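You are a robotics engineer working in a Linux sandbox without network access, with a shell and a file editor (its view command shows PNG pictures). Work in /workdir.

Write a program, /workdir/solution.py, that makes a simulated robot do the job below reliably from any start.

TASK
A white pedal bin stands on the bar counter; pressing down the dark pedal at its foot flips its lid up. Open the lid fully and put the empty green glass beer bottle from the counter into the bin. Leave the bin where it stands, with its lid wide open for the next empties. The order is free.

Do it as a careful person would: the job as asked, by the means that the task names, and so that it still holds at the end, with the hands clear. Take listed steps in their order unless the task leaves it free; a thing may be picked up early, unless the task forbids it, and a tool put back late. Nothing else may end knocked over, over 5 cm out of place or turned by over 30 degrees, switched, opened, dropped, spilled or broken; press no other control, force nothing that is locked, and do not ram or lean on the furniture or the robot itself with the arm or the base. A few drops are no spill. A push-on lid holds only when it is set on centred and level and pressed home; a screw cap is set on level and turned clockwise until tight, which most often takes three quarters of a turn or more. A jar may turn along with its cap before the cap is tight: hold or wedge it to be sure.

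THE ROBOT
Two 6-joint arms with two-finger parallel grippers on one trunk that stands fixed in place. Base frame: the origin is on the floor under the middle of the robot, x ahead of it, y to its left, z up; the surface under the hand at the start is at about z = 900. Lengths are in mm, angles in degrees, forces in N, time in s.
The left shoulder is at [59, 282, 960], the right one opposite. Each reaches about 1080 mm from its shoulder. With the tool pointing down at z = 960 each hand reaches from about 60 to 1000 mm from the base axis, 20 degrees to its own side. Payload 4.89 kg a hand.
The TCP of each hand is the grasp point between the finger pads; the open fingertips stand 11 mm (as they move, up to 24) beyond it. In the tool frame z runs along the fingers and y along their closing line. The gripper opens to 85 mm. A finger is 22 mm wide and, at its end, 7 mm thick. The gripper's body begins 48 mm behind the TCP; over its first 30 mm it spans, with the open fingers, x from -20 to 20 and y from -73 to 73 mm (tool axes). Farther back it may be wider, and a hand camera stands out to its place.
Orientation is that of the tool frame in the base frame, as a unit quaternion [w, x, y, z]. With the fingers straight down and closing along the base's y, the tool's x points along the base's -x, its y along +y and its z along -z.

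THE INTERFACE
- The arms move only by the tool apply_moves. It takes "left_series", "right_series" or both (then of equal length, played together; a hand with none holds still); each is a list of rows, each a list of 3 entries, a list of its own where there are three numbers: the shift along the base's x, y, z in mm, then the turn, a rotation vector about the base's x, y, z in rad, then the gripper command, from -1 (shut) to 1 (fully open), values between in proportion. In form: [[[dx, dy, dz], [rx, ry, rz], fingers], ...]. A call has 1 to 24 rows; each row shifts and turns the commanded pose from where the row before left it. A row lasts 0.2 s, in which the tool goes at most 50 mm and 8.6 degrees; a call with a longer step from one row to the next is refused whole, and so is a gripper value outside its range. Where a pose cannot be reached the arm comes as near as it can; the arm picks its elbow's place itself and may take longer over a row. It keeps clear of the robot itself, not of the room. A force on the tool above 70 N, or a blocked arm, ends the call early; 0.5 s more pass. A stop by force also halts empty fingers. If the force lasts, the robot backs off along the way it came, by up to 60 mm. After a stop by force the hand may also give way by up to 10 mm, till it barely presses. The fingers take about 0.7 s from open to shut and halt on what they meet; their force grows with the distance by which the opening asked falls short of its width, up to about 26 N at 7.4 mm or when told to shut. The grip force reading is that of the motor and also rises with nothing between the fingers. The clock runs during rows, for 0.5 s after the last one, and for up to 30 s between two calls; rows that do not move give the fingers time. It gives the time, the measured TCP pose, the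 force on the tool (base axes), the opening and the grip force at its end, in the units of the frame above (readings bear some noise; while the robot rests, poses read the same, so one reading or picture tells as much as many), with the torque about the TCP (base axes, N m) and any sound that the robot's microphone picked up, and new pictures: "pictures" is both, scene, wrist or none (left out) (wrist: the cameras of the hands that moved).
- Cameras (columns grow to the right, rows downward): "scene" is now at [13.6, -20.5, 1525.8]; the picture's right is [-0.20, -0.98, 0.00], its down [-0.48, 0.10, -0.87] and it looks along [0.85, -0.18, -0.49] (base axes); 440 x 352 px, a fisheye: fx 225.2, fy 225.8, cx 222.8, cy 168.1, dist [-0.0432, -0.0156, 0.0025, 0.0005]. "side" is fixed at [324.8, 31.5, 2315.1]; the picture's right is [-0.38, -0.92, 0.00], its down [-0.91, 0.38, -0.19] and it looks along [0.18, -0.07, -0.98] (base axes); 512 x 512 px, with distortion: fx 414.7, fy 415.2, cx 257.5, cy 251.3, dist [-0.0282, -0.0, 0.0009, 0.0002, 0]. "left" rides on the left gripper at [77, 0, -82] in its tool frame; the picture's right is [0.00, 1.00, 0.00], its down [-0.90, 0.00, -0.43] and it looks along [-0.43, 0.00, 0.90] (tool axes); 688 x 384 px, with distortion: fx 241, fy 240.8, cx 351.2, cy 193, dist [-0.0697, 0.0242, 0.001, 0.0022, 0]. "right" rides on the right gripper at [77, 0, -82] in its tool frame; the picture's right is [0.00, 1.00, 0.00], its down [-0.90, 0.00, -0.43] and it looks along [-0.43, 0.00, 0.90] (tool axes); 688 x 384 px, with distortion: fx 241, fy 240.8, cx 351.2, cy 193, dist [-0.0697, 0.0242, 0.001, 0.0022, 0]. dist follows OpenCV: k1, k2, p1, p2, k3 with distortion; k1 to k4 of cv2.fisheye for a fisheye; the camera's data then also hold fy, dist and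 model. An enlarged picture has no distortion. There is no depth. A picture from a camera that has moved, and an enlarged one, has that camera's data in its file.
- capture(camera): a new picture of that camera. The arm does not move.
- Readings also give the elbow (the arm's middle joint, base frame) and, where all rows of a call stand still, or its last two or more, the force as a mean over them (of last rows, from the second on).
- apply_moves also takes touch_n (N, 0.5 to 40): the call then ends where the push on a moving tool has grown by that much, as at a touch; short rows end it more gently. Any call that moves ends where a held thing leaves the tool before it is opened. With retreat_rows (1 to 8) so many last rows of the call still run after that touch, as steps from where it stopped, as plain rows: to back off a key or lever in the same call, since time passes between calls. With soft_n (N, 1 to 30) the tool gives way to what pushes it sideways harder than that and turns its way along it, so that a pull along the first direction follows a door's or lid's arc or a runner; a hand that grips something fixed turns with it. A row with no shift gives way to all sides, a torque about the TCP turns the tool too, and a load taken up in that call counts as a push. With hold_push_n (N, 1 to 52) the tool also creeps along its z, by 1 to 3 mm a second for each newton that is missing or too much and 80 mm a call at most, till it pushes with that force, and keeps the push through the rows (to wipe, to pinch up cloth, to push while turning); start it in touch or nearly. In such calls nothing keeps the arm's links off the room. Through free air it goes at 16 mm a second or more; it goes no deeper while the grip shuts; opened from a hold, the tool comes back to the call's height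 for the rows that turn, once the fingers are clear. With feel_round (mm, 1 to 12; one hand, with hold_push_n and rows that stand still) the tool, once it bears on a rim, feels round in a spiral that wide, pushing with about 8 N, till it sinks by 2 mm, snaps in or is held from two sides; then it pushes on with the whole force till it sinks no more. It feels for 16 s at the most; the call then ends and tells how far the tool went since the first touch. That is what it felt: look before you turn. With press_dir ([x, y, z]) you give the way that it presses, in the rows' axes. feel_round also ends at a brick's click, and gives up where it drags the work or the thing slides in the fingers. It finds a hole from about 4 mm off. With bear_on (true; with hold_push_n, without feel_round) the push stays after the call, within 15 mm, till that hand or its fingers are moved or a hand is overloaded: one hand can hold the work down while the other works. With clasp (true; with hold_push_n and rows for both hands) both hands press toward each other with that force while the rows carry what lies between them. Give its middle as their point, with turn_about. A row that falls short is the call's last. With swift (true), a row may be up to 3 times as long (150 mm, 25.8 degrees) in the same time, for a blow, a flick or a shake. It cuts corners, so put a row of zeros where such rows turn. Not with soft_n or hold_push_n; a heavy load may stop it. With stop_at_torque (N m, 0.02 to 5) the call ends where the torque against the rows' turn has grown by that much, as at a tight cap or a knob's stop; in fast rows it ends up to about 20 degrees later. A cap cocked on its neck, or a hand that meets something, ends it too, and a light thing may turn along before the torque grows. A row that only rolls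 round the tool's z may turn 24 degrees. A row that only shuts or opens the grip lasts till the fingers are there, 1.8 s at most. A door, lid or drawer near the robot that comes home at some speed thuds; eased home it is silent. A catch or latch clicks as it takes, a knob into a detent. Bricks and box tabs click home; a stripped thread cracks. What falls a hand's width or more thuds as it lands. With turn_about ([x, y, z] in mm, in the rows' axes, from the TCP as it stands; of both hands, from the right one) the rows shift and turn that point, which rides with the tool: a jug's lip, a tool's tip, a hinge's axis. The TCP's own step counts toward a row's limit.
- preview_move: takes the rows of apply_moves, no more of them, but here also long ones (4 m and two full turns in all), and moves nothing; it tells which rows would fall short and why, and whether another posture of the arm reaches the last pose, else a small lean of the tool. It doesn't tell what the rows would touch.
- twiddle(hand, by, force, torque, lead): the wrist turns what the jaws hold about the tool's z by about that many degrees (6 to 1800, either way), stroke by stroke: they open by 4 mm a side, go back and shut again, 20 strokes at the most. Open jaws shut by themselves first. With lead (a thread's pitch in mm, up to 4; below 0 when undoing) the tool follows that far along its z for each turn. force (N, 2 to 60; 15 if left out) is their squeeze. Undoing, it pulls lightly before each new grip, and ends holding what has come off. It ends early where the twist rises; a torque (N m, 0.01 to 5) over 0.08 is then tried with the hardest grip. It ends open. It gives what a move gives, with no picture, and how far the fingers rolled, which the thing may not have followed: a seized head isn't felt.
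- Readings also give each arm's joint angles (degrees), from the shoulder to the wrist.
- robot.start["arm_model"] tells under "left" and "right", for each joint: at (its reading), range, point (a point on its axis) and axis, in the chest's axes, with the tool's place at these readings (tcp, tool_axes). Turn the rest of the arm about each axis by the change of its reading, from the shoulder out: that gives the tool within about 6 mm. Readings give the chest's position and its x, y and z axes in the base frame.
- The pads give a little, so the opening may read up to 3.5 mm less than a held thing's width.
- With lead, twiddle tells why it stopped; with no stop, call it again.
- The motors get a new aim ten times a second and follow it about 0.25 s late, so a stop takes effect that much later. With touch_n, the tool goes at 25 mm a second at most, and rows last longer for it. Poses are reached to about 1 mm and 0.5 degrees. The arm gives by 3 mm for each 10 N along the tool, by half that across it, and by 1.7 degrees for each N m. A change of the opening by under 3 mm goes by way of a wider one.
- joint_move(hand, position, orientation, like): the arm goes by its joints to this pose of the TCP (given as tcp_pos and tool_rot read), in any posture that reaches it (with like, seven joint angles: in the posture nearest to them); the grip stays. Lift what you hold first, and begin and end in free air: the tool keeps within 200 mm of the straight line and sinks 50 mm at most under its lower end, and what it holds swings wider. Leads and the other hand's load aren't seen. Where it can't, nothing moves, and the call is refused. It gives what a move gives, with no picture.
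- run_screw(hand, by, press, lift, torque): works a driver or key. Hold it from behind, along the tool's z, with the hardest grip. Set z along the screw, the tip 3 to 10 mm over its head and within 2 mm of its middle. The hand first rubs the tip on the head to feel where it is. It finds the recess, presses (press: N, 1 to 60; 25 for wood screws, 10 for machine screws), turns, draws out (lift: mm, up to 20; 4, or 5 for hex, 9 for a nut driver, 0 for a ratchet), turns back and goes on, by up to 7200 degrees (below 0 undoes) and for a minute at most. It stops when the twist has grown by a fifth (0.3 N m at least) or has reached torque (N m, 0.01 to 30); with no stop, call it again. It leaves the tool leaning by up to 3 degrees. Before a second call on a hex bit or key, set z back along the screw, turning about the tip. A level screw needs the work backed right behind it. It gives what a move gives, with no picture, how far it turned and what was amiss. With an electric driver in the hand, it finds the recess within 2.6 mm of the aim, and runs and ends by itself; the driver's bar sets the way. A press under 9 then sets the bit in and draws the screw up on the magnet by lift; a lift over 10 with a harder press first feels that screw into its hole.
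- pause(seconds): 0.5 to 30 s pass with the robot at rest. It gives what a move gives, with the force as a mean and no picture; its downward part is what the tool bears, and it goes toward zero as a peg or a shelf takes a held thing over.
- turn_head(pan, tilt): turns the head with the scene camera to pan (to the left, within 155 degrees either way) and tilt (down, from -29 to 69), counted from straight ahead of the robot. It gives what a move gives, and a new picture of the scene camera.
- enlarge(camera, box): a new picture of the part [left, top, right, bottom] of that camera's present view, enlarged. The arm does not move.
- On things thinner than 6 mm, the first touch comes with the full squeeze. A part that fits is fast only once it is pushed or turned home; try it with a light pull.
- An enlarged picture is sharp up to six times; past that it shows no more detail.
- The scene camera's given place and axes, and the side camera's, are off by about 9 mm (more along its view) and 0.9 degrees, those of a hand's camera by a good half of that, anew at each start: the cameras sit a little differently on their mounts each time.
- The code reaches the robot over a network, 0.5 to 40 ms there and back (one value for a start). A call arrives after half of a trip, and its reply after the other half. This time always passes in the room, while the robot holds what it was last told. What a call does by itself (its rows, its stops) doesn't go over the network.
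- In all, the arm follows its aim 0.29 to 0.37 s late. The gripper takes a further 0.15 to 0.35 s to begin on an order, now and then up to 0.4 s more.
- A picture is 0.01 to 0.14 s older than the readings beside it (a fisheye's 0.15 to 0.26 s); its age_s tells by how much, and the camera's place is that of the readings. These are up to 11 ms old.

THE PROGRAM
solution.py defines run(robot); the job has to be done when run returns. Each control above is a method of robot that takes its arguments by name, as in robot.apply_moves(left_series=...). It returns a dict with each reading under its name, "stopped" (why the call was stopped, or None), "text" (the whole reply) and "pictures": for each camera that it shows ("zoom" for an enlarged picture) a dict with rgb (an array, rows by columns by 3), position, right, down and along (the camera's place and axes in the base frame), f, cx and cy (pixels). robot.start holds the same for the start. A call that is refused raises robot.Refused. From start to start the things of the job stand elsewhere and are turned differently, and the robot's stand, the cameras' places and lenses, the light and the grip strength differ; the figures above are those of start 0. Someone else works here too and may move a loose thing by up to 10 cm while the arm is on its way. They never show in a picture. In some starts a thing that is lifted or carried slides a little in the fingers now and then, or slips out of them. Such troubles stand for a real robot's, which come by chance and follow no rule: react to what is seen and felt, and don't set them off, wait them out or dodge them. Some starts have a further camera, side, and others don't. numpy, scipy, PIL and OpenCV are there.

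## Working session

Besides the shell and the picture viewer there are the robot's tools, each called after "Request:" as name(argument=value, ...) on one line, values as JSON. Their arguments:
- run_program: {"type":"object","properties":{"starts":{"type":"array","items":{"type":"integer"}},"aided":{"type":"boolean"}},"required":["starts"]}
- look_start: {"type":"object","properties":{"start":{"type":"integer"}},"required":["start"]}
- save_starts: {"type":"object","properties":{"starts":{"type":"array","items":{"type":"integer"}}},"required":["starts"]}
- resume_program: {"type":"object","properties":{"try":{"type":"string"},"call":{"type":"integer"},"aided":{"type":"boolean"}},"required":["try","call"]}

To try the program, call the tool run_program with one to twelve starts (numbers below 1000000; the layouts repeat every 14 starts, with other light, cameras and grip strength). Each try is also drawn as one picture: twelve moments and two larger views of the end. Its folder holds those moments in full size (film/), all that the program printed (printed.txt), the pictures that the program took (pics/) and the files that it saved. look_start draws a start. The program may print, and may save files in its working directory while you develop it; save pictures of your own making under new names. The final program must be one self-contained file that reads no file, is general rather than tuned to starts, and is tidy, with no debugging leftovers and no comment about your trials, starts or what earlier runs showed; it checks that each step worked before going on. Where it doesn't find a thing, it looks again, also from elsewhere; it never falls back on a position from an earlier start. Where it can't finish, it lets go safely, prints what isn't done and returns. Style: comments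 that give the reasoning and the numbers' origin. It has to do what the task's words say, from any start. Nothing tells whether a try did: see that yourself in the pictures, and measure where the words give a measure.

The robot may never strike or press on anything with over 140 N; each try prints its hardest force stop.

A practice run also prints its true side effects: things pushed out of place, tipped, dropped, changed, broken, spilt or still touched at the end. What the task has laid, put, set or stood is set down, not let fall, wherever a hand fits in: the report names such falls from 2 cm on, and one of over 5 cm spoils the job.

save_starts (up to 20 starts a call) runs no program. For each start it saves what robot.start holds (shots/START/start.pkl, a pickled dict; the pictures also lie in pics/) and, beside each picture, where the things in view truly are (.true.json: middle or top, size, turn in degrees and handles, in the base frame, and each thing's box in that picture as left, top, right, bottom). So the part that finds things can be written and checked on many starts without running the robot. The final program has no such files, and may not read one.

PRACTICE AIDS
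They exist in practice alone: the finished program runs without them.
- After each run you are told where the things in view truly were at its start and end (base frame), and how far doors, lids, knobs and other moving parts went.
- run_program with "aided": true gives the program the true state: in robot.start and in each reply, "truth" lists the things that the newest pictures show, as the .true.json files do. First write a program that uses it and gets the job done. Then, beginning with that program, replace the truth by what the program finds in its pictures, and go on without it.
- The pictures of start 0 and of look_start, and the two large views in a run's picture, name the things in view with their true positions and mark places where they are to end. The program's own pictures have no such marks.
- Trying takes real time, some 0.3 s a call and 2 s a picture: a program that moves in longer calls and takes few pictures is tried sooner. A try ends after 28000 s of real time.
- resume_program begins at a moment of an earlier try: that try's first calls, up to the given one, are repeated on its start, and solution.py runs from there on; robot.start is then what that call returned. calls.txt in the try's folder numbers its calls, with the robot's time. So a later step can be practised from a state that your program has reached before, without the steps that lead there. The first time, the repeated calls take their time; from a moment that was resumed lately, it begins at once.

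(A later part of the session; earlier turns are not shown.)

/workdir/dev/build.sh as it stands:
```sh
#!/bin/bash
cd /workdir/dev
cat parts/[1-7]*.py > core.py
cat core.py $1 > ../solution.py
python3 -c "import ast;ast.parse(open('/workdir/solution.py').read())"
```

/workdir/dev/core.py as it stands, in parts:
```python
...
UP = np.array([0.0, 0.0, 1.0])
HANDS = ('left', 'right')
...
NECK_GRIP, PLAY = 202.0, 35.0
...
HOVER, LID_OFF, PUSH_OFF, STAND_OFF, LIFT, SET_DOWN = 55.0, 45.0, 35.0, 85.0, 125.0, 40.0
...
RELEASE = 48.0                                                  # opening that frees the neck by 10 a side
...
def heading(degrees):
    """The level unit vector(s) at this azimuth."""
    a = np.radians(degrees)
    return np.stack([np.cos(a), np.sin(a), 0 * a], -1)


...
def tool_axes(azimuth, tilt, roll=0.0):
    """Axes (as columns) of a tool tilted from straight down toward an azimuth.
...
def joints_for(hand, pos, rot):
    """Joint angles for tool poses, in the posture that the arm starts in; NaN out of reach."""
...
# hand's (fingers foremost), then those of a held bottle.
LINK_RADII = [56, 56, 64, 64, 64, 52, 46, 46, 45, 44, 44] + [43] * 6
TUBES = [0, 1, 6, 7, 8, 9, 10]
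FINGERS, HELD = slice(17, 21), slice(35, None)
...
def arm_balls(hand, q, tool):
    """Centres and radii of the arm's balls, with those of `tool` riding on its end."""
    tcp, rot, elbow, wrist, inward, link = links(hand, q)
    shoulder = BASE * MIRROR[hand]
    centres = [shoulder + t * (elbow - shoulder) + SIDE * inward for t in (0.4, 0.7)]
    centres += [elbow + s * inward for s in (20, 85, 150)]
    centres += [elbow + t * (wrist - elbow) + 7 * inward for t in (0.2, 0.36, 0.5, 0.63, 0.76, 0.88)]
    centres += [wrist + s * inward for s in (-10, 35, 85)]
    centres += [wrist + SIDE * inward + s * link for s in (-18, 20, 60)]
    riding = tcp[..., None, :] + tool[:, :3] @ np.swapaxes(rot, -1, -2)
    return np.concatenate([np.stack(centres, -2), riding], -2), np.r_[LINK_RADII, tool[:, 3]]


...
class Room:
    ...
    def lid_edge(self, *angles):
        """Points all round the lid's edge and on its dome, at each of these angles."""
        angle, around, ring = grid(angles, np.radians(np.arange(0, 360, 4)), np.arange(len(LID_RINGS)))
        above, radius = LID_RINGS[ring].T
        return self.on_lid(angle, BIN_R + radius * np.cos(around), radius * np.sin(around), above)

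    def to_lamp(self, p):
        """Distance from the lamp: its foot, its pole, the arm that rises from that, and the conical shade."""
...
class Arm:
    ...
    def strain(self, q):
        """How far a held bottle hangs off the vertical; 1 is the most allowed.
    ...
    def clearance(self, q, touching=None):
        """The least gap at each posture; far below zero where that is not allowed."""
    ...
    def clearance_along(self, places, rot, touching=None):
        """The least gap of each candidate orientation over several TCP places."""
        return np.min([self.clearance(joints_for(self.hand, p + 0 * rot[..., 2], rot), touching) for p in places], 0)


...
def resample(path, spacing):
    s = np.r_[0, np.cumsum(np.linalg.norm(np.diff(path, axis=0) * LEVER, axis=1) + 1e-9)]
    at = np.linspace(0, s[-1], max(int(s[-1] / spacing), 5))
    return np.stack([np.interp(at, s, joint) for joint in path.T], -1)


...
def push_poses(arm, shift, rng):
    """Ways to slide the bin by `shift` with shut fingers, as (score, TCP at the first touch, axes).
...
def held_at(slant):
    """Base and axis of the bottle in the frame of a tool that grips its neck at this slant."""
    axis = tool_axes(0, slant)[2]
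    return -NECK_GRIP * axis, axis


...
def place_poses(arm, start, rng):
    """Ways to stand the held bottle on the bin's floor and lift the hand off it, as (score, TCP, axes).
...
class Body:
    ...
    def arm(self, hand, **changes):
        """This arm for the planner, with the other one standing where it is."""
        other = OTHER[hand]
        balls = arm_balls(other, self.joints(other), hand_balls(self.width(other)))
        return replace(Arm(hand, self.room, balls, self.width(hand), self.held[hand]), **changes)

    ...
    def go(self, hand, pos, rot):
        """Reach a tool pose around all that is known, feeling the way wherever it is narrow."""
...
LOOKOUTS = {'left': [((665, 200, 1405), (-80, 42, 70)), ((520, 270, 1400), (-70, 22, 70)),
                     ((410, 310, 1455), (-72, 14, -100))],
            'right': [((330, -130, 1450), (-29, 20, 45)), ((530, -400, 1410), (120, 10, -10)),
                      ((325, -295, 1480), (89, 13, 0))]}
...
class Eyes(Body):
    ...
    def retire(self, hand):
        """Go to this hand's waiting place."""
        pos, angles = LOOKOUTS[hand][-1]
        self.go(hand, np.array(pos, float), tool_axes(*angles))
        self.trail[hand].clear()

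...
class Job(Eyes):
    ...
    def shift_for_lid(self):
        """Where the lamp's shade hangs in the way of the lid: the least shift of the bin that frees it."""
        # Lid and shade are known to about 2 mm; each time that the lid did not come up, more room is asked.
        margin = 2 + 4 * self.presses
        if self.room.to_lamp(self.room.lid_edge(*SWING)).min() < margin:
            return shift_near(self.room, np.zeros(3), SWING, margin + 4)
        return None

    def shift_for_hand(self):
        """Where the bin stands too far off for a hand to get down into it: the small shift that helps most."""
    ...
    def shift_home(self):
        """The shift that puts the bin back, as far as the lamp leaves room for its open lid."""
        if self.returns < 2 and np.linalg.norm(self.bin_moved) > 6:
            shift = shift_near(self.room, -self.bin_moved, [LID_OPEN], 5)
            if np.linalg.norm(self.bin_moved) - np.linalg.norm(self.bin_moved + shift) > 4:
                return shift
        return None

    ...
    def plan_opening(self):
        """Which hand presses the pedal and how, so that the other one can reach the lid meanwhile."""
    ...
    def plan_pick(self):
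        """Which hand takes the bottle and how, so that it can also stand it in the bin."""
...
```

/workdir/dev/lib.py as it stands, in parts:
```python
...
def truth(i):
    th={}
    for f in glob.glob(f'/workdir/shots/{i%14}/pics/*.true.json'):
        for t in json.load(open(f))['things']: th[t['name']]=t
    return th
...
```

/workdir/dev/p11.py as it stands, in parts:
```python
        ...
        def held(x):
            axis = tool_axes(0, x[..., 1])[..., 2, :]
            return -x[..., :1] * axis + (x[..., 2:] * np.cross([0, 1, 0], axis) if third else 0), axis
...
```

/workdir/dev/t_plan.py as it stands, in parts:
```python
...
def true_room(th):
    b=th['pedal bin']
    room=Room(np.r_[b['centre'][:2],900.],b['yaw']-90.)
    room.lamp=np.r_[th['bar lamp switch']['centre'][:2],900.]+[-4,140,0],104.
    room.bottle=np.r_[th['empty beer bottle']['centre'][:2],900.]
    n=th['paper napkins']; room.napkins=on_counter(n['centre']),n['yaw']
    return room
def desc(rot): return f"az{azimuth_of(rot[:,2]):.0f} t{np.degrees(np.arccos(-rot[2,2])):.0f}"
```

View /workdir/dev/m.png

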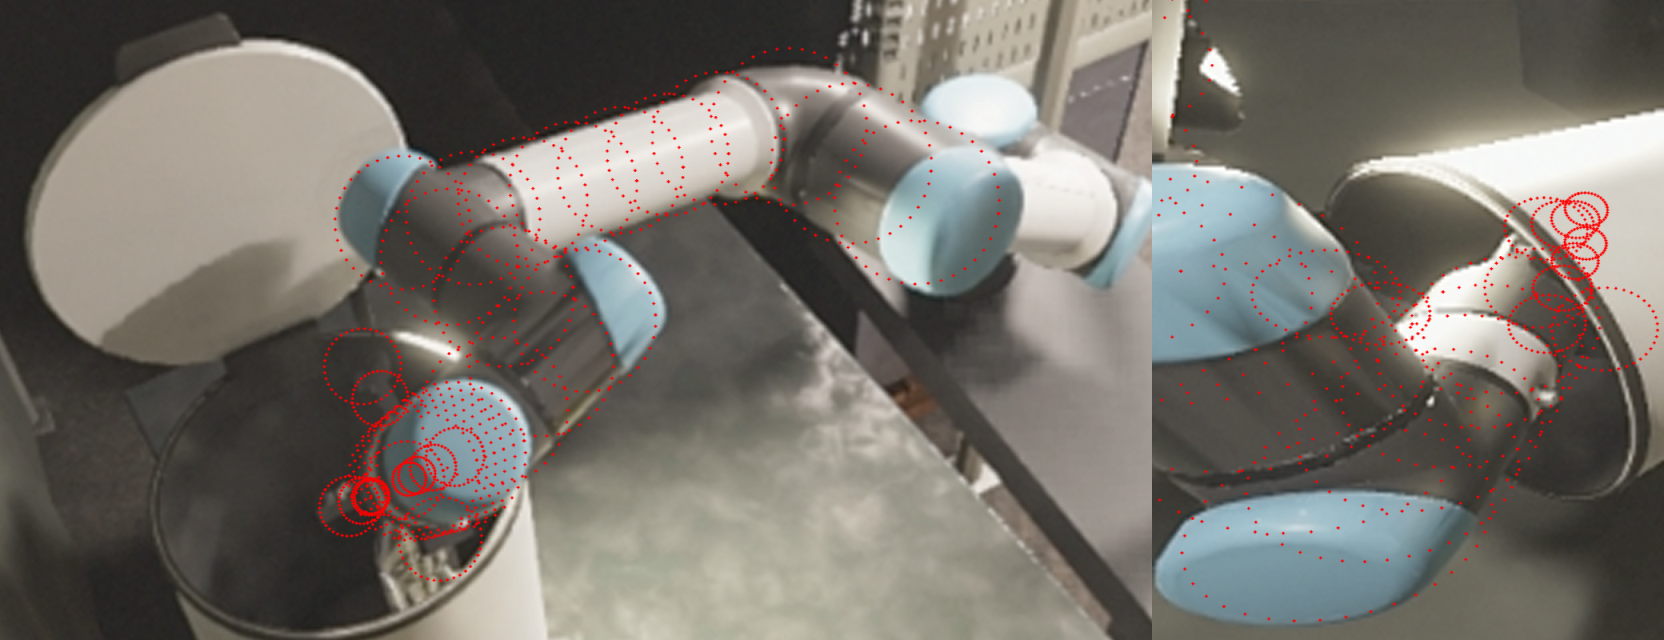

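```bash
cd /workdir/dev; cat t_mock.py; cat t_plan.py | head -40; grep -l leant ../runs/*/printed.txt; grep -h "something outside" ../runs/*/printed.txt | cut -c1-170 | sort | uniq -c
```

```text
import core, sys, time
from core import *
from t_plan import true_room, truth, desc
np.set_printoptions(suppress=True)
class Mock(Job):
    def __init__(s, room):
        class R: start={}
        super().__init__(R); s.room=room; s.p={h:(np.array([513,282,1380.])*MIRROR[h],tool_axes(0,0)) for h in HANDS}; s.log=[]
    def pose(s,h): return s.p[h]
    def joints(s,h): return joints_for(h,*s.p[h])
    def width(s,h): return 27 if s.held[h] is not None else s.opening[h]
    def fingers(s,h,o): s.opening[h]=o
    def picture(s,h): return None
    def trace(s,h,pos,rot,pace,touch_n=None): s.p[h]=(pos[-1],rot[-1]); return False
    def see_room(s,v): pass
    def check_bin(s,v): pass
def myroute(arm,a,b,known,rng,_r=route):
    t=time.time(); p=_r(arm,a,b,known,rng)
    if p is None: print('    route FAIL',arm.hand,round(time.time()-t,1))
    else:
        d=resample(p,8); c=arm.clearance(d[8:-4]).min() if len(d)>14 else 99
        if c<22 or time.time()-t>3 or arm.held is not None: print(f'    route {arm.hand} len {len(d)*8} clear {c:.0f} strain {arm.strain(d).max():.2f} {time.time()-t:.1f}s')
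    return p
core.route=myroute
if __name__=='__main__':
  for i in map(int,sys.argv[1:]):
    room=true_room(truth(i)); j=Mock(room); print('layout',i); t=time.time()
    try:
        j.survey()
        def push(sh): print('  shift',sh[:2],[round(p[0][0]) if p else 0 for p in (push_poses(j.arm(h,opening=0),sh,j.rng) for h in HANDS)]); room.bin=room.bin+sh; j.bin_moved=j.bin_moved+sh
        if room.to_lamp(room.lid_edge(*SWING)).min() < 2: push(shift_near(room, np.zeros(3), SWING, 6))
        presser,tcp,rot=j.plan_opening(); pusher=OTHER[presser]; print('  open',presser,desc(rot))
        room.lid=(94,)
        sh=j.shift_for_hand()
        if sh is not None: push(sh)
        h,rot=j.plan_pick(); neck=room.bottle+NECK_GRIP*UP
        j.go(h,neck-STAND_OFF*rot[:,2],rot); j.p[h]=(neck+LIFT*UP,rot); j.held[h]=(-NECK_GRIP*rot[2],rot[2]); room.bottle=None
        sc,tcp,rot=place_poses(j.arm(h),j.joints(h),j.rng)[0]; print('  place',round(sc),desc(rot))
        j.go(h,tcp+SET_DOWN*UP,rot); room.bottle=tcp+rot@j.held[h][0]; j.held[h]=None; j.fingers(h,RELEASE); j.retire(h)
        if np.linalg.norm(j.bin_moved)>7: push(shift_near(room, -j.bin_moved, [LID_OPEN], 5)); print('  left',j.bin_moved)
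    except Stuck as e: print('  STUCK',e)
    print(f'  {time.time()-t:.0f}s',flush=True)
from core import *
from lib import truth
def true_room(th):
    b=th['pedal bin']
    room=Room(np.r_[b['centre'][:2],900.],b['yaw']-90.)
    room.lamp=np.r_[th['bar lamp switch']['centre'][:2],900.]+[-4,140,0],104.
    room.bottle=np.r_[th['empty beer bottle']['centre'][:2],900.]
    n=th['paper napkins']; room.napkins=on_counter(n['centre']),n['yaw']
    return room
def desc(rot): return f"az{azimuth_of(rot[:,2]):.0f} t{np.degrees(np.arccos(-rot[2,2])):.0f}"
../runs/026_start29/printed.txt
../runs/029_start31/printed.txt
      1     stopped in row 2 (left hand): the arm was blocked (upper arm on something outside); the commanded pose is now the measured one 0.9 [-32.4, -19.0, 0.0, 68.2, 42.8, 60.
      1 <run_path>.Stuck: the right hand did not get through: stopped in row 13 (right hand): the arm was blocked (forearm on something outside); the commanded pose is now the me
      1 <run_path>.Stuck: the right hand did not get through: stopped in row 9 (right hand): the arm was blocked (hand on something outside); the commanded pose is now the measur
      1 Setback: the right hand did not get through (stopped in row 10 (right hand): the arm was blocked (forearm on something outside); the commanded pose is now the measured on
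      1 Setback: the right hand did not get through (stopped in row 11 (right hand): the arm was blocked (forearm on something outside); the commanded pose is now the measured on
      1 Setback: the right hand did not get through (stopped in row 8 (right hand): the arm was blocked (forearm on something outside); the commanded pose is now the measured one
      1 Setback: the right hand did not get through (stopped in row 9 (right hand): the arm was blocked (forearm on something outside); the commanded pose is now the measured one
      1 {'stopped': 'stopped in row 11 (right hand): the arm was blocked (forearm on something outside); the commanded pose is now the measured one', 'time_s': 597.4, 'left_tcp_p
      1 {'stopped': 'stopped in row 13 (right hand): the arm was blocked (forearm on something outside); the commanded pose is now the measured one', 'left_tcp_pos': [377.9, 328.
```

```bash
cd /workdir/dev; grep -l "forearm on something outside" ../runs/*/printed.txt; grep -h "stopped in row 13 (right hand): the arm was blocked (forearm" ../runs/*/printed.txt | cut -c1-900; grep -n "def truth" -A8 lib.py
```

```text
../runs/008_start5/printed.txt
../runs/011_start5/printed.txt
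../runs/025_start29/printed.txt
../runs/026_start29/printed.txt
<run_path>.Stuck: the right hand did not get through: stopped in row 13 (right hand): the arm was blocked (forearm on something outside); the commanded pose is now the measured one
{'stopped': 'stopped in row 13 (right hand): the arm was blocked (forearm on something outside); the commanded pose is now the measured one', 'left_tcp_pos': [377.9, 328.3, 1401.7], 'left_force': [0.0, -1.0, -0.3], 'left_finger_force': 0.0, 'left_joint angles': [-46.2, -28.3, 0.0, 75.8, 37.4, 49.0, -104.8], 'left_elbow': [-72.8, 268.5, 1335.6], 'right_tcp_pos': [419.6, -553.1, 1388.4], 'right_force': [-0.9, 0.2, -0.5], 'right_finger_force': 0.0, 'right_joint angles': [-59.8, -2.5, 0.0, 54.5, 28.3, 62.9, -113.0], 'right_elbow': [58.9, -400.4, 1385.2], "right joints allow a turn about the tool's z of": [280.0, -60.0]}
35:def truth(i):
36-    th={}
37-    for f in glob.glob(f'/workdir/shots/{i%14}/pics/*.true.json'):
38-        for t in json.load(open(f))['things']: th[t['name']]=t
39-    return th
40-def bright(rgb,g=0.65): return (255*(rgb[:,:,::-1]/255.)**g).astype(np.uint8)
41-def mosaic(ims,cols,w,h,path,labels=None):
42-    out=[]
43-    for k,im in enumerate(ims):
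```

```bash
cd /workdir/dev; python3 - <<'EOF'
s=open('parts/20_arm.py').read()
s=s.replace("""LINK_RADII = [56, 56, 64, 64, 64, 52, 46, 46, 45, 44, 44] + [43] * 6
""","""LINK_RADII = [56] * 2 + [64] * 3 + [61] * 7 + [43] * 5
""")
s=s.replace("""    centres += [elbow + t * (wrist - elbow) + 7 * inward for t in (0.2, 0.36, 0.5, 0.63, 0.76, 0.88)]
    centres += [wrist + s * inward for s in (-10, 35, 85)]
""","""    centres += [elbow + t * (wrist - elbow) + (10 - 25 * t) * inward for t in (0.2, 0.36, 0.5, 0.64, 0.77, 0.89, 1)]
    centres += [wrist + s * inward for s in (40, 85)]
""")
open('parts/20_arm.py','w').write(s)
EOF
./build.sh dbg.py
cat > t_mock.py <<'EOF'
import core, sys, time
from core import *
from t_plan import true_room, truth, desc
np.set_printoptions(suppress=True, precision=0)
class Mock(Job):
    def __init__(s, room, seed=0):
        class R: start={}
        super().__init__(R); s.room=room; s.rng=np.random.default_rng(seed)
        s.p={h:(np.array(LOOKOUTS[h][-1][0],float),tool_axes(*LOOKOUTS[h][-1][1])) for h in HANDS}; s.log=[]
    def pose(s,h): return s.p[h]
    def joints(s,h): return joints_for(h,*s.p[h])
    def width(s,h): return 27 if s.held[h] is not None else s.opening[h]
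    def fingers(s,h,o): s.opening[h]=o
    def trace(s,h,pos,rot,pace,touch_n=None): s.p[h]=(np.array(pos[-1]),rot[-1]); return False
def myroute(arm,a,b,known,rng,_r=route):
    t=time.time(); p=_r(arm,a,b,known,rng)
    if p is None: print('    route FAIL',arm.hand,round(time.time()-t,1))
    else:
        d=resample(p,8); c=arm.clearance(d[8:-4]).min() if len(d)>14 else 99
        if c<16 or time.time()-t>5 or arm.held is not None: print(f'    route {arm.hand} len {len(d)*8} clear {c:.0f} strain {arm.strain(d).max():.2f} {time.time()-t:.1f}s')
    return p
core.route=myroute
def play(room,seed=0):
    j=Mock(room,seed); t=time.time()
    try:
        def push(sh): print('  shift',sh[:2],[round(p[0][0]) if p else 0 for p in (push_poses(j.arm(h,opening=0),sh,j.rng) for h in HANDS)]); room.bin=room.bin+sh; j.bin_moved=j.bin_moved+sh
        sh=j.shift_for_lid()
        if sh is not None: push(sh)
        presser,tcp,rot=j.plan_opening(); print('  open',presser,desc(rot),'clear',j.arm(presser,opening=0).clearance_along([tcp],rot[None],['pedal']))
        room.lid=(94,)
        for _ in range(2):
            sh=j.shift_for_hand()
            if sh is None: break
            push(sh)
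        h,rot=j.plan_pick(); neck=room.bottle+NECK_GRIP*UP
        j.go(h,neck-STAND_OFF*rot[:,2],rot); j.p[h]=(neck+LIFT*UP,rot); j.held[h]=(-NECK_GRIP*rot[2],rot[2]); room.bottle=None
        sc,tcp,rot=place_poses(j.arm(h),j.joints(h),j.rng)[0]; print('  place',h,round(sc),desc(rot),tcp-room.bin)
        j.go(h,tcp+SET_DOWN*UP,rot); room.bottle=tcp+rot@j.held[h][0]; j.held[h]=None; j.fingers(h,RELEASE); j.retire(h)
        sh=j.shift_home()
        if sh is not None: push(sh)
        print('  left',j.bin_moved[:2])
    except Stuck as e: print('  STUCK',e)
    print(f'  {time.time()-t:.0f}s',flush=True)
if __name__=='__main__':
  for i in map(int,sys.argv[1:]):
    print('layout',i); play(true_room(truth(i)),i//14)
EOF
export OMP_NUM_THREADS=1 OPENBLAS_NUM_THREADS=1; (timeout 550 python3 t_mock.py 1 0 2 3 4 5 6 > o1.txt 2>&1 &  timeout 550 python3 t_mock.py 7 8 9 10 11 12 13 > o2.txt 2>&1; wait); cat o1.txt o2.txt
```

```text
layout 1
  shift [18.  0.] [21, 21]
  open left az-81 t25 clear [25.]
  shift [-4. 26.] [0, 21]
    route left len 920 clear 14 strain 0.75 1.6s
  place left 8 az-48 t35 [  5. -37. 226.]
    route left len 920 clear 14 strain 0.76 1.4s
    route left len 1104 clear 14 strain 0.00 0.9s
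  shift [ -8. -32.] [22, 0]
  left [ 6. -6.]
  96s
layout 0
  open left az-95 t44 clear [19.]
    route left len 1104 clear 25 strain 0.60 2.9s
  place left 22 az-101 t35 [  7. -56. 226.]
    route left len 1104 clear 24 strain 0.61 1.6s
  left [0. 0.]
  28s
layout 2
  open right az-1 t25 clear [25.]
    route left len 728 clear 14 strain 0.63 2.0s
  place left 23 az-100 t35 [-22. -52. 226.]
    route left len 696 clear 14 strain 0.65 0.7s
  left [0. 0.]
  20s
layout 3
  shift [-2. 16.] [0, 21]
  open right az22 t30 clear [25.]
    route right len 632 clear 30 strain 0.86 0.8s
  place right 27 az-180 t0 [  6.  18. 226.]
    route right len 656 clear 35 strain 0.79 1.1s
  shift [  2. -16.] [21, 7]
  left [0. 0.]
  34s
layout 4
  open left az-46 t36 clear [25.]
    route FAIL left 9.7
    route left len 768 clear 20 strain 0.76 1.7s
  place left 25 az-87 t30 [ -7. -57. 226.]
    route left len 744 clear 20 strain 0.80 1.4s
  left [0. 0.]
  33s
layout 5
  shift [ 0. 24.] [0, 21]
  open left az-99 t38 clear [22.]
    route left len 1208 clear 26 strain 0.52 2.0s
  place left 26 az-115 t35 [-12. -53. 226.]
    route left len 1160 clear 29 strain 0.53 1.4s
  shift [  0. -24.] [19, 0]
  left [0. 0.]
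  26s
layout 6
  open left az-40 t33 clear [25.]
    route left len 560 clear 39 strain 0.75 2.4s
  place left 27 az-72 t12 [ -2.  -6. 226.]
    route left len 552 clear 38 strain 0.75 1.0s
  left [0. 0.]
  25s
layout 7
  open left az-8 t25 clear [25.]
    route right len 816 clear 39 strain 0.70 1.7s
  place right 26 az-47 t12 [ -1.  -8. 226.]
    route right len 768 clear 39 strain 0.74 2.0s
  left [0. 0.]
  30s
layout 8
  open left az-68 t39 clear [25.]
    route left len 784 clear 30 strain 0.85 1.8s
  place left 26 az-45 t25 [  6. -28. 226.]
    route left len 688 clear 28 strain 0.95 1.1s
  left [0. 0.]
  21s
layout 9
  open left az-58 t41 clear [25.]
    route left len 648 clear 31 strain 0.86 1.5s
  place left 27 az-49 t12 [ -1.  -5. 226.]
    route left len 616 clear 31 strain 0.86 2.0s
  left [0. 0.]
  31s
layout 10
  open right az-19 t27 clear [25.]
    route left len 568 clear 14 strain 0.80 1.7s
  place left 27 az-54 t25 [ 18. -29. 226.]
    route left len 544 clear 14 strain 0.86 1.2s
  left [0. 0.]
  27s
layout 11
  shift [-12.  12.] [0, 10]
  open left az-73 t22 clear [25.]
    route right len 1344 clear 19 strain 0.61 2.6s
  place right 12 az45 t35 [ 23.  24. 226.]
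    route right len 1344 clear 19 strain 0.66 3.0s
  left [-12.  12.]
  30s
layout 12
  open left az-69 t39 clear [25.]
    route left len 608 clear 31 strain 0.79 1.3s
  place left 27 az-69 t12 [ -1.  -4. 226.]
    route left len 608 clear 29 strain 0.78 1.6s
  left [0. 0.]
  26s
layout 13
  open right az-1 t25 clear [25.]
    route left len 656 clear 15 strain 0.61 1.4s
  place left 27 az-101 t35 [-15. -54. 226.]
    route left len 664 clear 15 strain 0.61 1.4s
  left [0. 0.]
  22s
```

```bash
cd /workdir/dev; cat > b7.py <<'EOF'
from t_mock import *
L=int(sys.argv[1])
room=true_room(truth(L)); room.lid=(94,); j=Mock(room); home=room.bin.copy()
for R in map(int,sys.argv[2:]):
  for a in range(45,271,22):
    r=replace(room,bin=home+R*heading(a),bottle=None)
    out=[]
    for hand in HANDS:
        best=(0,None)
        for slant in (-45,-35,-25,0,30,45):
            p=place_poses(j.arm(hand,room=r,opening=30,held=held_at(slant)),j.joints(hand),j.rng)
            if p and p[0][0]>best[0]: best=(round(p[0][0],1),slant,desc(p[0][2]))
        out.append(best)
    print(R,a,'lamp gap',round(r.to_lamp(r.lid_edge(94)).min()),out,flush=True)
EOF
export OMP_NUM_THREADS=1 OPENBLAS_NUM_THREADS=1; (python3 b7.py 1 43 > o1.txt & python3 b7.py 1 28 > o2.txt; wait); cat o1.txt o2.txt
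```

```text
43 45 lamp gap 21 [(0, None), (0, None)]
43 67 lamp gap 10 [(np.float64(12.3), -35, 'az-47 t35'), (0, None)]
43 89 lamp gap 0 [(np.float64(14.2), -35, 'az-69 t35'), (0, None)]
43 111 lamp gap -11 [(np.float64(15.8), -25, 'az-48 t25'), (0, None)]
43 133 lamp gap -18 [(np.float64(19.4), -25, 'az-45 t25'), (0, None)]
43 155 lamp gap -16 [(np.float64(18.5), -25, 'az-43 t25'), (np.float64(6.2), -35, 'az29 t35')]
43 177 lamp gap -11 [(np.float64(15.2), -35, 'az-82 t35'), (np.float64(8.7), -35, 'az22 t35')]
43 199 lamp gap -5 [(np.float64(14.1), -35, 'az-72 t35'), (np.float64(5.2), -35, 'az19 t35')]
43 221 lamp gap -7 [(np.float64(10.3), -35, 'az-49 t35'), (0, None)]
43 243 lamp gap 0 [(0, None), (0, None)]
43 265 lamp gap 12 [(0, None), (0, None)]
28 45 lamp gap 9 [(0, None), (0, None)]
28 67 lamp gap 3 [(np.float64(9.3), -35, 'az-49 t35'), (0, None)]
28 89 lamp gap -6 [(np.float64(13.3), -35, 'az-63 t35'), (0, None)]
28 111 lamp gap -14 [(np.float64(14.5), -35, 'az-72 t35'), (0, None)]
28 133 lamp gap -20 [(np.float64(14.6), -35, 'az-73 t35'), (0, None)]
28 155 lamp gap -21 [(np.float64(14.1), -35, 'az-73 t35'), (np.float64(5.7), -25, 'az31 t25')]
28 177 lamp gap -17 [(np.float64(14.2), -35, 'az-70 t35'), (np.float64(6.2), -25, 'az30 t25')]
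28 199 lamp gap -10 [(np.float64(12.2), -35, 'az-51 t35'), (np.float64(6.3), -25, 'az36 t25')]
28 221 lamp gap -6 [(np.float64(8.4), -35, 'az-49 t35'), (0, None)]
28 243 lamp gap -1 [(0, None), (0, None)]
28 265 lamp gap 8 [(0, None), (0, None)]
```

```bash
cd /workdir; ls runs | tr '\n' ' '; echo; grep -v "^    find" runs/024_start28/printed.txt | sed -n 6,60p;  grep -v "^    find" runs/02[34]_start27/printed.txt | sed -n 6,30p
```

```text
002_start13 003_start7 004_start7 005_start7 006_start7 007_start7 008_start2 008_start5 009_start5 010_start2 011_start5 012_start2 013_start2 014_start1 014_start2 014_start5 015_start5 016_start1 018_start0 018_start3 018_start5 019_start0 019_start1 019_start11 019_start8 020_start2 021_start2 022_start2 023_start15 023_start18 023_start20 023_start21 023_start23 023_start24 023_start25 023_start26 024_start27 024_start28 025_start29 025_start31 025_start33 025_start39 026_start29 027_start29 028_start29 029_start31 
ease_lid_over right t 110.3
survey 0 t 166.3
take_bottle right t 202.2
      w 0.4 [ 267.   10. 1183.] 
Setback: the bottle has slipped out of the fingers.
recover t 236.5
survey 15 t 246.0
take_bottle right t 282.0
      w 27.4 [ 265.   10. 1228.] 
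  -> True 27.4 
      w 27.4 [ 279.   14. 1263.] 
      w 27.4 [ 432.  -60. 1395.] 
      w 27.4 [ 574. -260. 1553.] 
      w 26.6 [ 661. -187. 1523.] 
      w 26.6 [ 716. -140. 1422.] 
      w 26.4 [ 749. -123. 1287.] 
      w 26.4 [ 729.  -64. 1166.] 
set_down right [ 730.  -63. 1126.] 48.0 t 354.1
      w 26.4 [ 729.  -64. 1167.] -2.02
      w 26.4 [ 730.  -64. 1141.] 
      w 26.4 [ 729.  -64. 1135.] 
      w 26.4 [ 728.  -64. 1135.] -1.85
      w 26.4 [ 728.  -64. 1135.] 
      w 26.4 [ 728.  -64. 1135.] 0.0
survey 15 t 387.8
The bottle is in the bin, and the lid is open.
cpu 63
ease_lid_over left t 84.5
survey 0 t 126.6
take_bottle left t 161.7
      w 27.8 [ 478. -366. 1227.] 
  -> True 27.8 
      w 26.8 [ 490. -344. 1279.] 
      w 26.8 [ 532. -210. 1436.] 
      w 26.1 [ 556. -127. 1514.] 
      w 26.1 [ 638.  -84. 1476.] 
      w 25.5 [ 700.  -83. 1369.] 
      w 25.5 [ 744.  -91. 1218.] 
      w 25.5 [ 748. -102. 1166.] 
set_down left [ 748. -102. 1126.] 48.0 t 221.4
      w 25.5 [ 748. -102. 1166.] -2.05
      w 25.5 [ 748. -103. 1142.] 
      w 25.5 [ 748. -103. 1142.] -0.07
survey 0 t 243.1
The bottle is in the bin, and the lid is open.
cpu 34
```

```bash
cd /workdir; for d in runs/019_* runs/02[0-3]_*; do echo "== $d"; grep -E "^ +w |slip|Stuck" $d/printed.txt | awk '{printf "%s ", ($1=="w" ? $2 : $0)}' | cut -c1-300; echo; done; grep -h -i "left the\|leaves\|slip" runs/*/printed.txt | cut -c1-200 | sort | uniq -c
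```

```text
== runs/019_start0
STUCK the bottle has slipped out of the fingers 278.0 

== runs/019_start1

== runs/019_start11

== runs/019_start8

== runs/020_start2
    raise Stuck(f'there is no clear way for the {hand} hand') <run_path>.Stuck: there is no clear way for the right hand 

== runs/021_start2
    raise Stuck(f'there is no clear way for the {hand} hand') <run_path>.Stuck: there is no clear way for the right hand 

== runs/022_start2
    raise Stuck(f'the {hand} hand did not get through: {stopped}') <run_path>.Stuck: the right hand did not get through: stopped in row 9 (right hand): the arm was blocked (hand on something outside); the commanded pose is now the measured one 

== runs/023_start15

== runs/023_start18

== runs/023_start20
STUCK the bottle has slipped out of the fingers 203.2 

== runs/023_start21

== runs/023_start23

== runs/023_start24

== runs/023_start25

== runs/023_start26

      1 STUCK the bottle has slipped out of the fingers 203.2
      1 STUCK the bottle has slipped out of the fingers 278.0
      1 Setback: the bottle has slipped out of the fingers.
```

```bash
cd /workdir; tail -25 runs/019_start0/printed.txt | cut -c1-200; echo ======; tail -14 runs/023_start20/printed.txt | cut -c1-200; for d in runs/023_*; do echo $d; tail -4 $d/printed.txt | cut -c1-160; done
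```

```text
survey 35.4 [728. -83.] 6.0 (-0.0,) [0. 0. 0.]
push [ 2. 10.  0.] right 22 [ 716. -229.  977.] [-0.56  0.78 -0.28]
  MOVED pedal bin [728.0, -83.0, 1072.0] [730.0, -75.0, 1072.0] 0 58.5
   touch 2.0 False [-1.6, -9.8, 3.0]
survey 108.5 [730. -75.] 6.0 (-0.0,) [2. 8. 0.]
look left 30
opening 16
  heard click 147.0
pedal [ -1.   0. -29.] [-1.1, 0.4, 15.5]
lid True 91
survey 247.4 [730. -75.] 6.0 (94.0,) [2. 8. 0.]
look right 32
pick right 23 -30.0 -162.0
  held 278.0 [ -1  -3 -68] tilt 0 tool 0 0 w 0.0
STUCK the bottle has slipped out of the fingers 278.0
end 278.0 18.893949804
======
survey 255.3 [713. -50.] -180.0 (94.0,) [0. 0. 0.]
look left 40
pick left 25 -0.0 0.0
  held 286.3 [-1 -1  0] tilt 0 tool 0 0 w 27.9
weight -2.12 27.9 40.8
  held 287.8 [-1  0  0] tilt 0 tool 0 0 w 27.9
place 27
  held 293.1 [  0   4 -20] tilt 29 tool 2 -31 w 25.1
  held 297.3 [  0   2 -31] tilt 0 tool 0 -1 w 24.1
  held 297.3 [  0   2 -31] tilt 0 tool 0 -1 w 24.1
  held 298.6 [ -1   2 -31] tilt 0 tool 0 -1 w 24.1
down True [-1. -1. 31.] 0.04
STUCK the bottle did not come to stand on the floor of the bin 300.1
end 300.1 31.166925823
runs/023_start15
   touch 2.8 True [0.0, -0.2, 0.6]
survey 547.2 [ 816. -168.] -269.0 (94.0,) [17. -2.  0.]
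STUCK neither hand can reach the side of the bin 547.2
end 547.2 46.05753006
runs/023_start18
  held 211.5 [ -1   0 -21] tilt 0 tool 0 0 w 25.4
down True [-1. -0. 21.] 0.42
STUCK the bottle did not come to stand on the floor of the bin 213.0
end 213.0 19.226262136
runs/023_start20
  held 298.6 [ -1   2 -31] tilt 0 tool 0 -1 w 24.1
down True [-1. -1. 31.] 0.04
STUCK the bottle did not come to stand on the floor of the bin 300.1
end 300.1 31.166925823
runs/023_start21
  held 217.6 [ -2   1 -23] tilt 1 tool 0 1 w 26.2
down True [ 1.  1. 24.] -0.42
STUCK the bottle did not come to stand on the floor of the bin 219.1
end 219.1 21.123582214
runs/023_start23
down True [1. 0. 0.] -2.21
look right 40
survey 285.2 [ 698. -100.] -180.0 (94.0,) [0. 0. 0.]
end 285.2 22.247362563
runs/023_start24
down True [-0. -0.  0.] -1.91
look right 40
survey 275.8 [ 752. -100.] -180.0 (94.0,) [0. 0. 0.]
end 275.8 18.528602303
runs/023_start25
  MOVED empty beer bottle [511.0, -143.0, 1040.0] [512.0, -151.0, 1038.0] 0 299.4
look left 40
survey 355.4 [528. -97.] -254.0 (94.0,) [-16.  11.   0.]
end 355.4 25.790397953
runs/023_start26
  held 203.3 [  4   3 -27] tilt 4 tool 0 0 w 24.7
down True [-1. -1. 28.] 0.35
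STUCK the bottle did not come to stand on the floor of the bin 204.8
end 204.8 19.000601455
```

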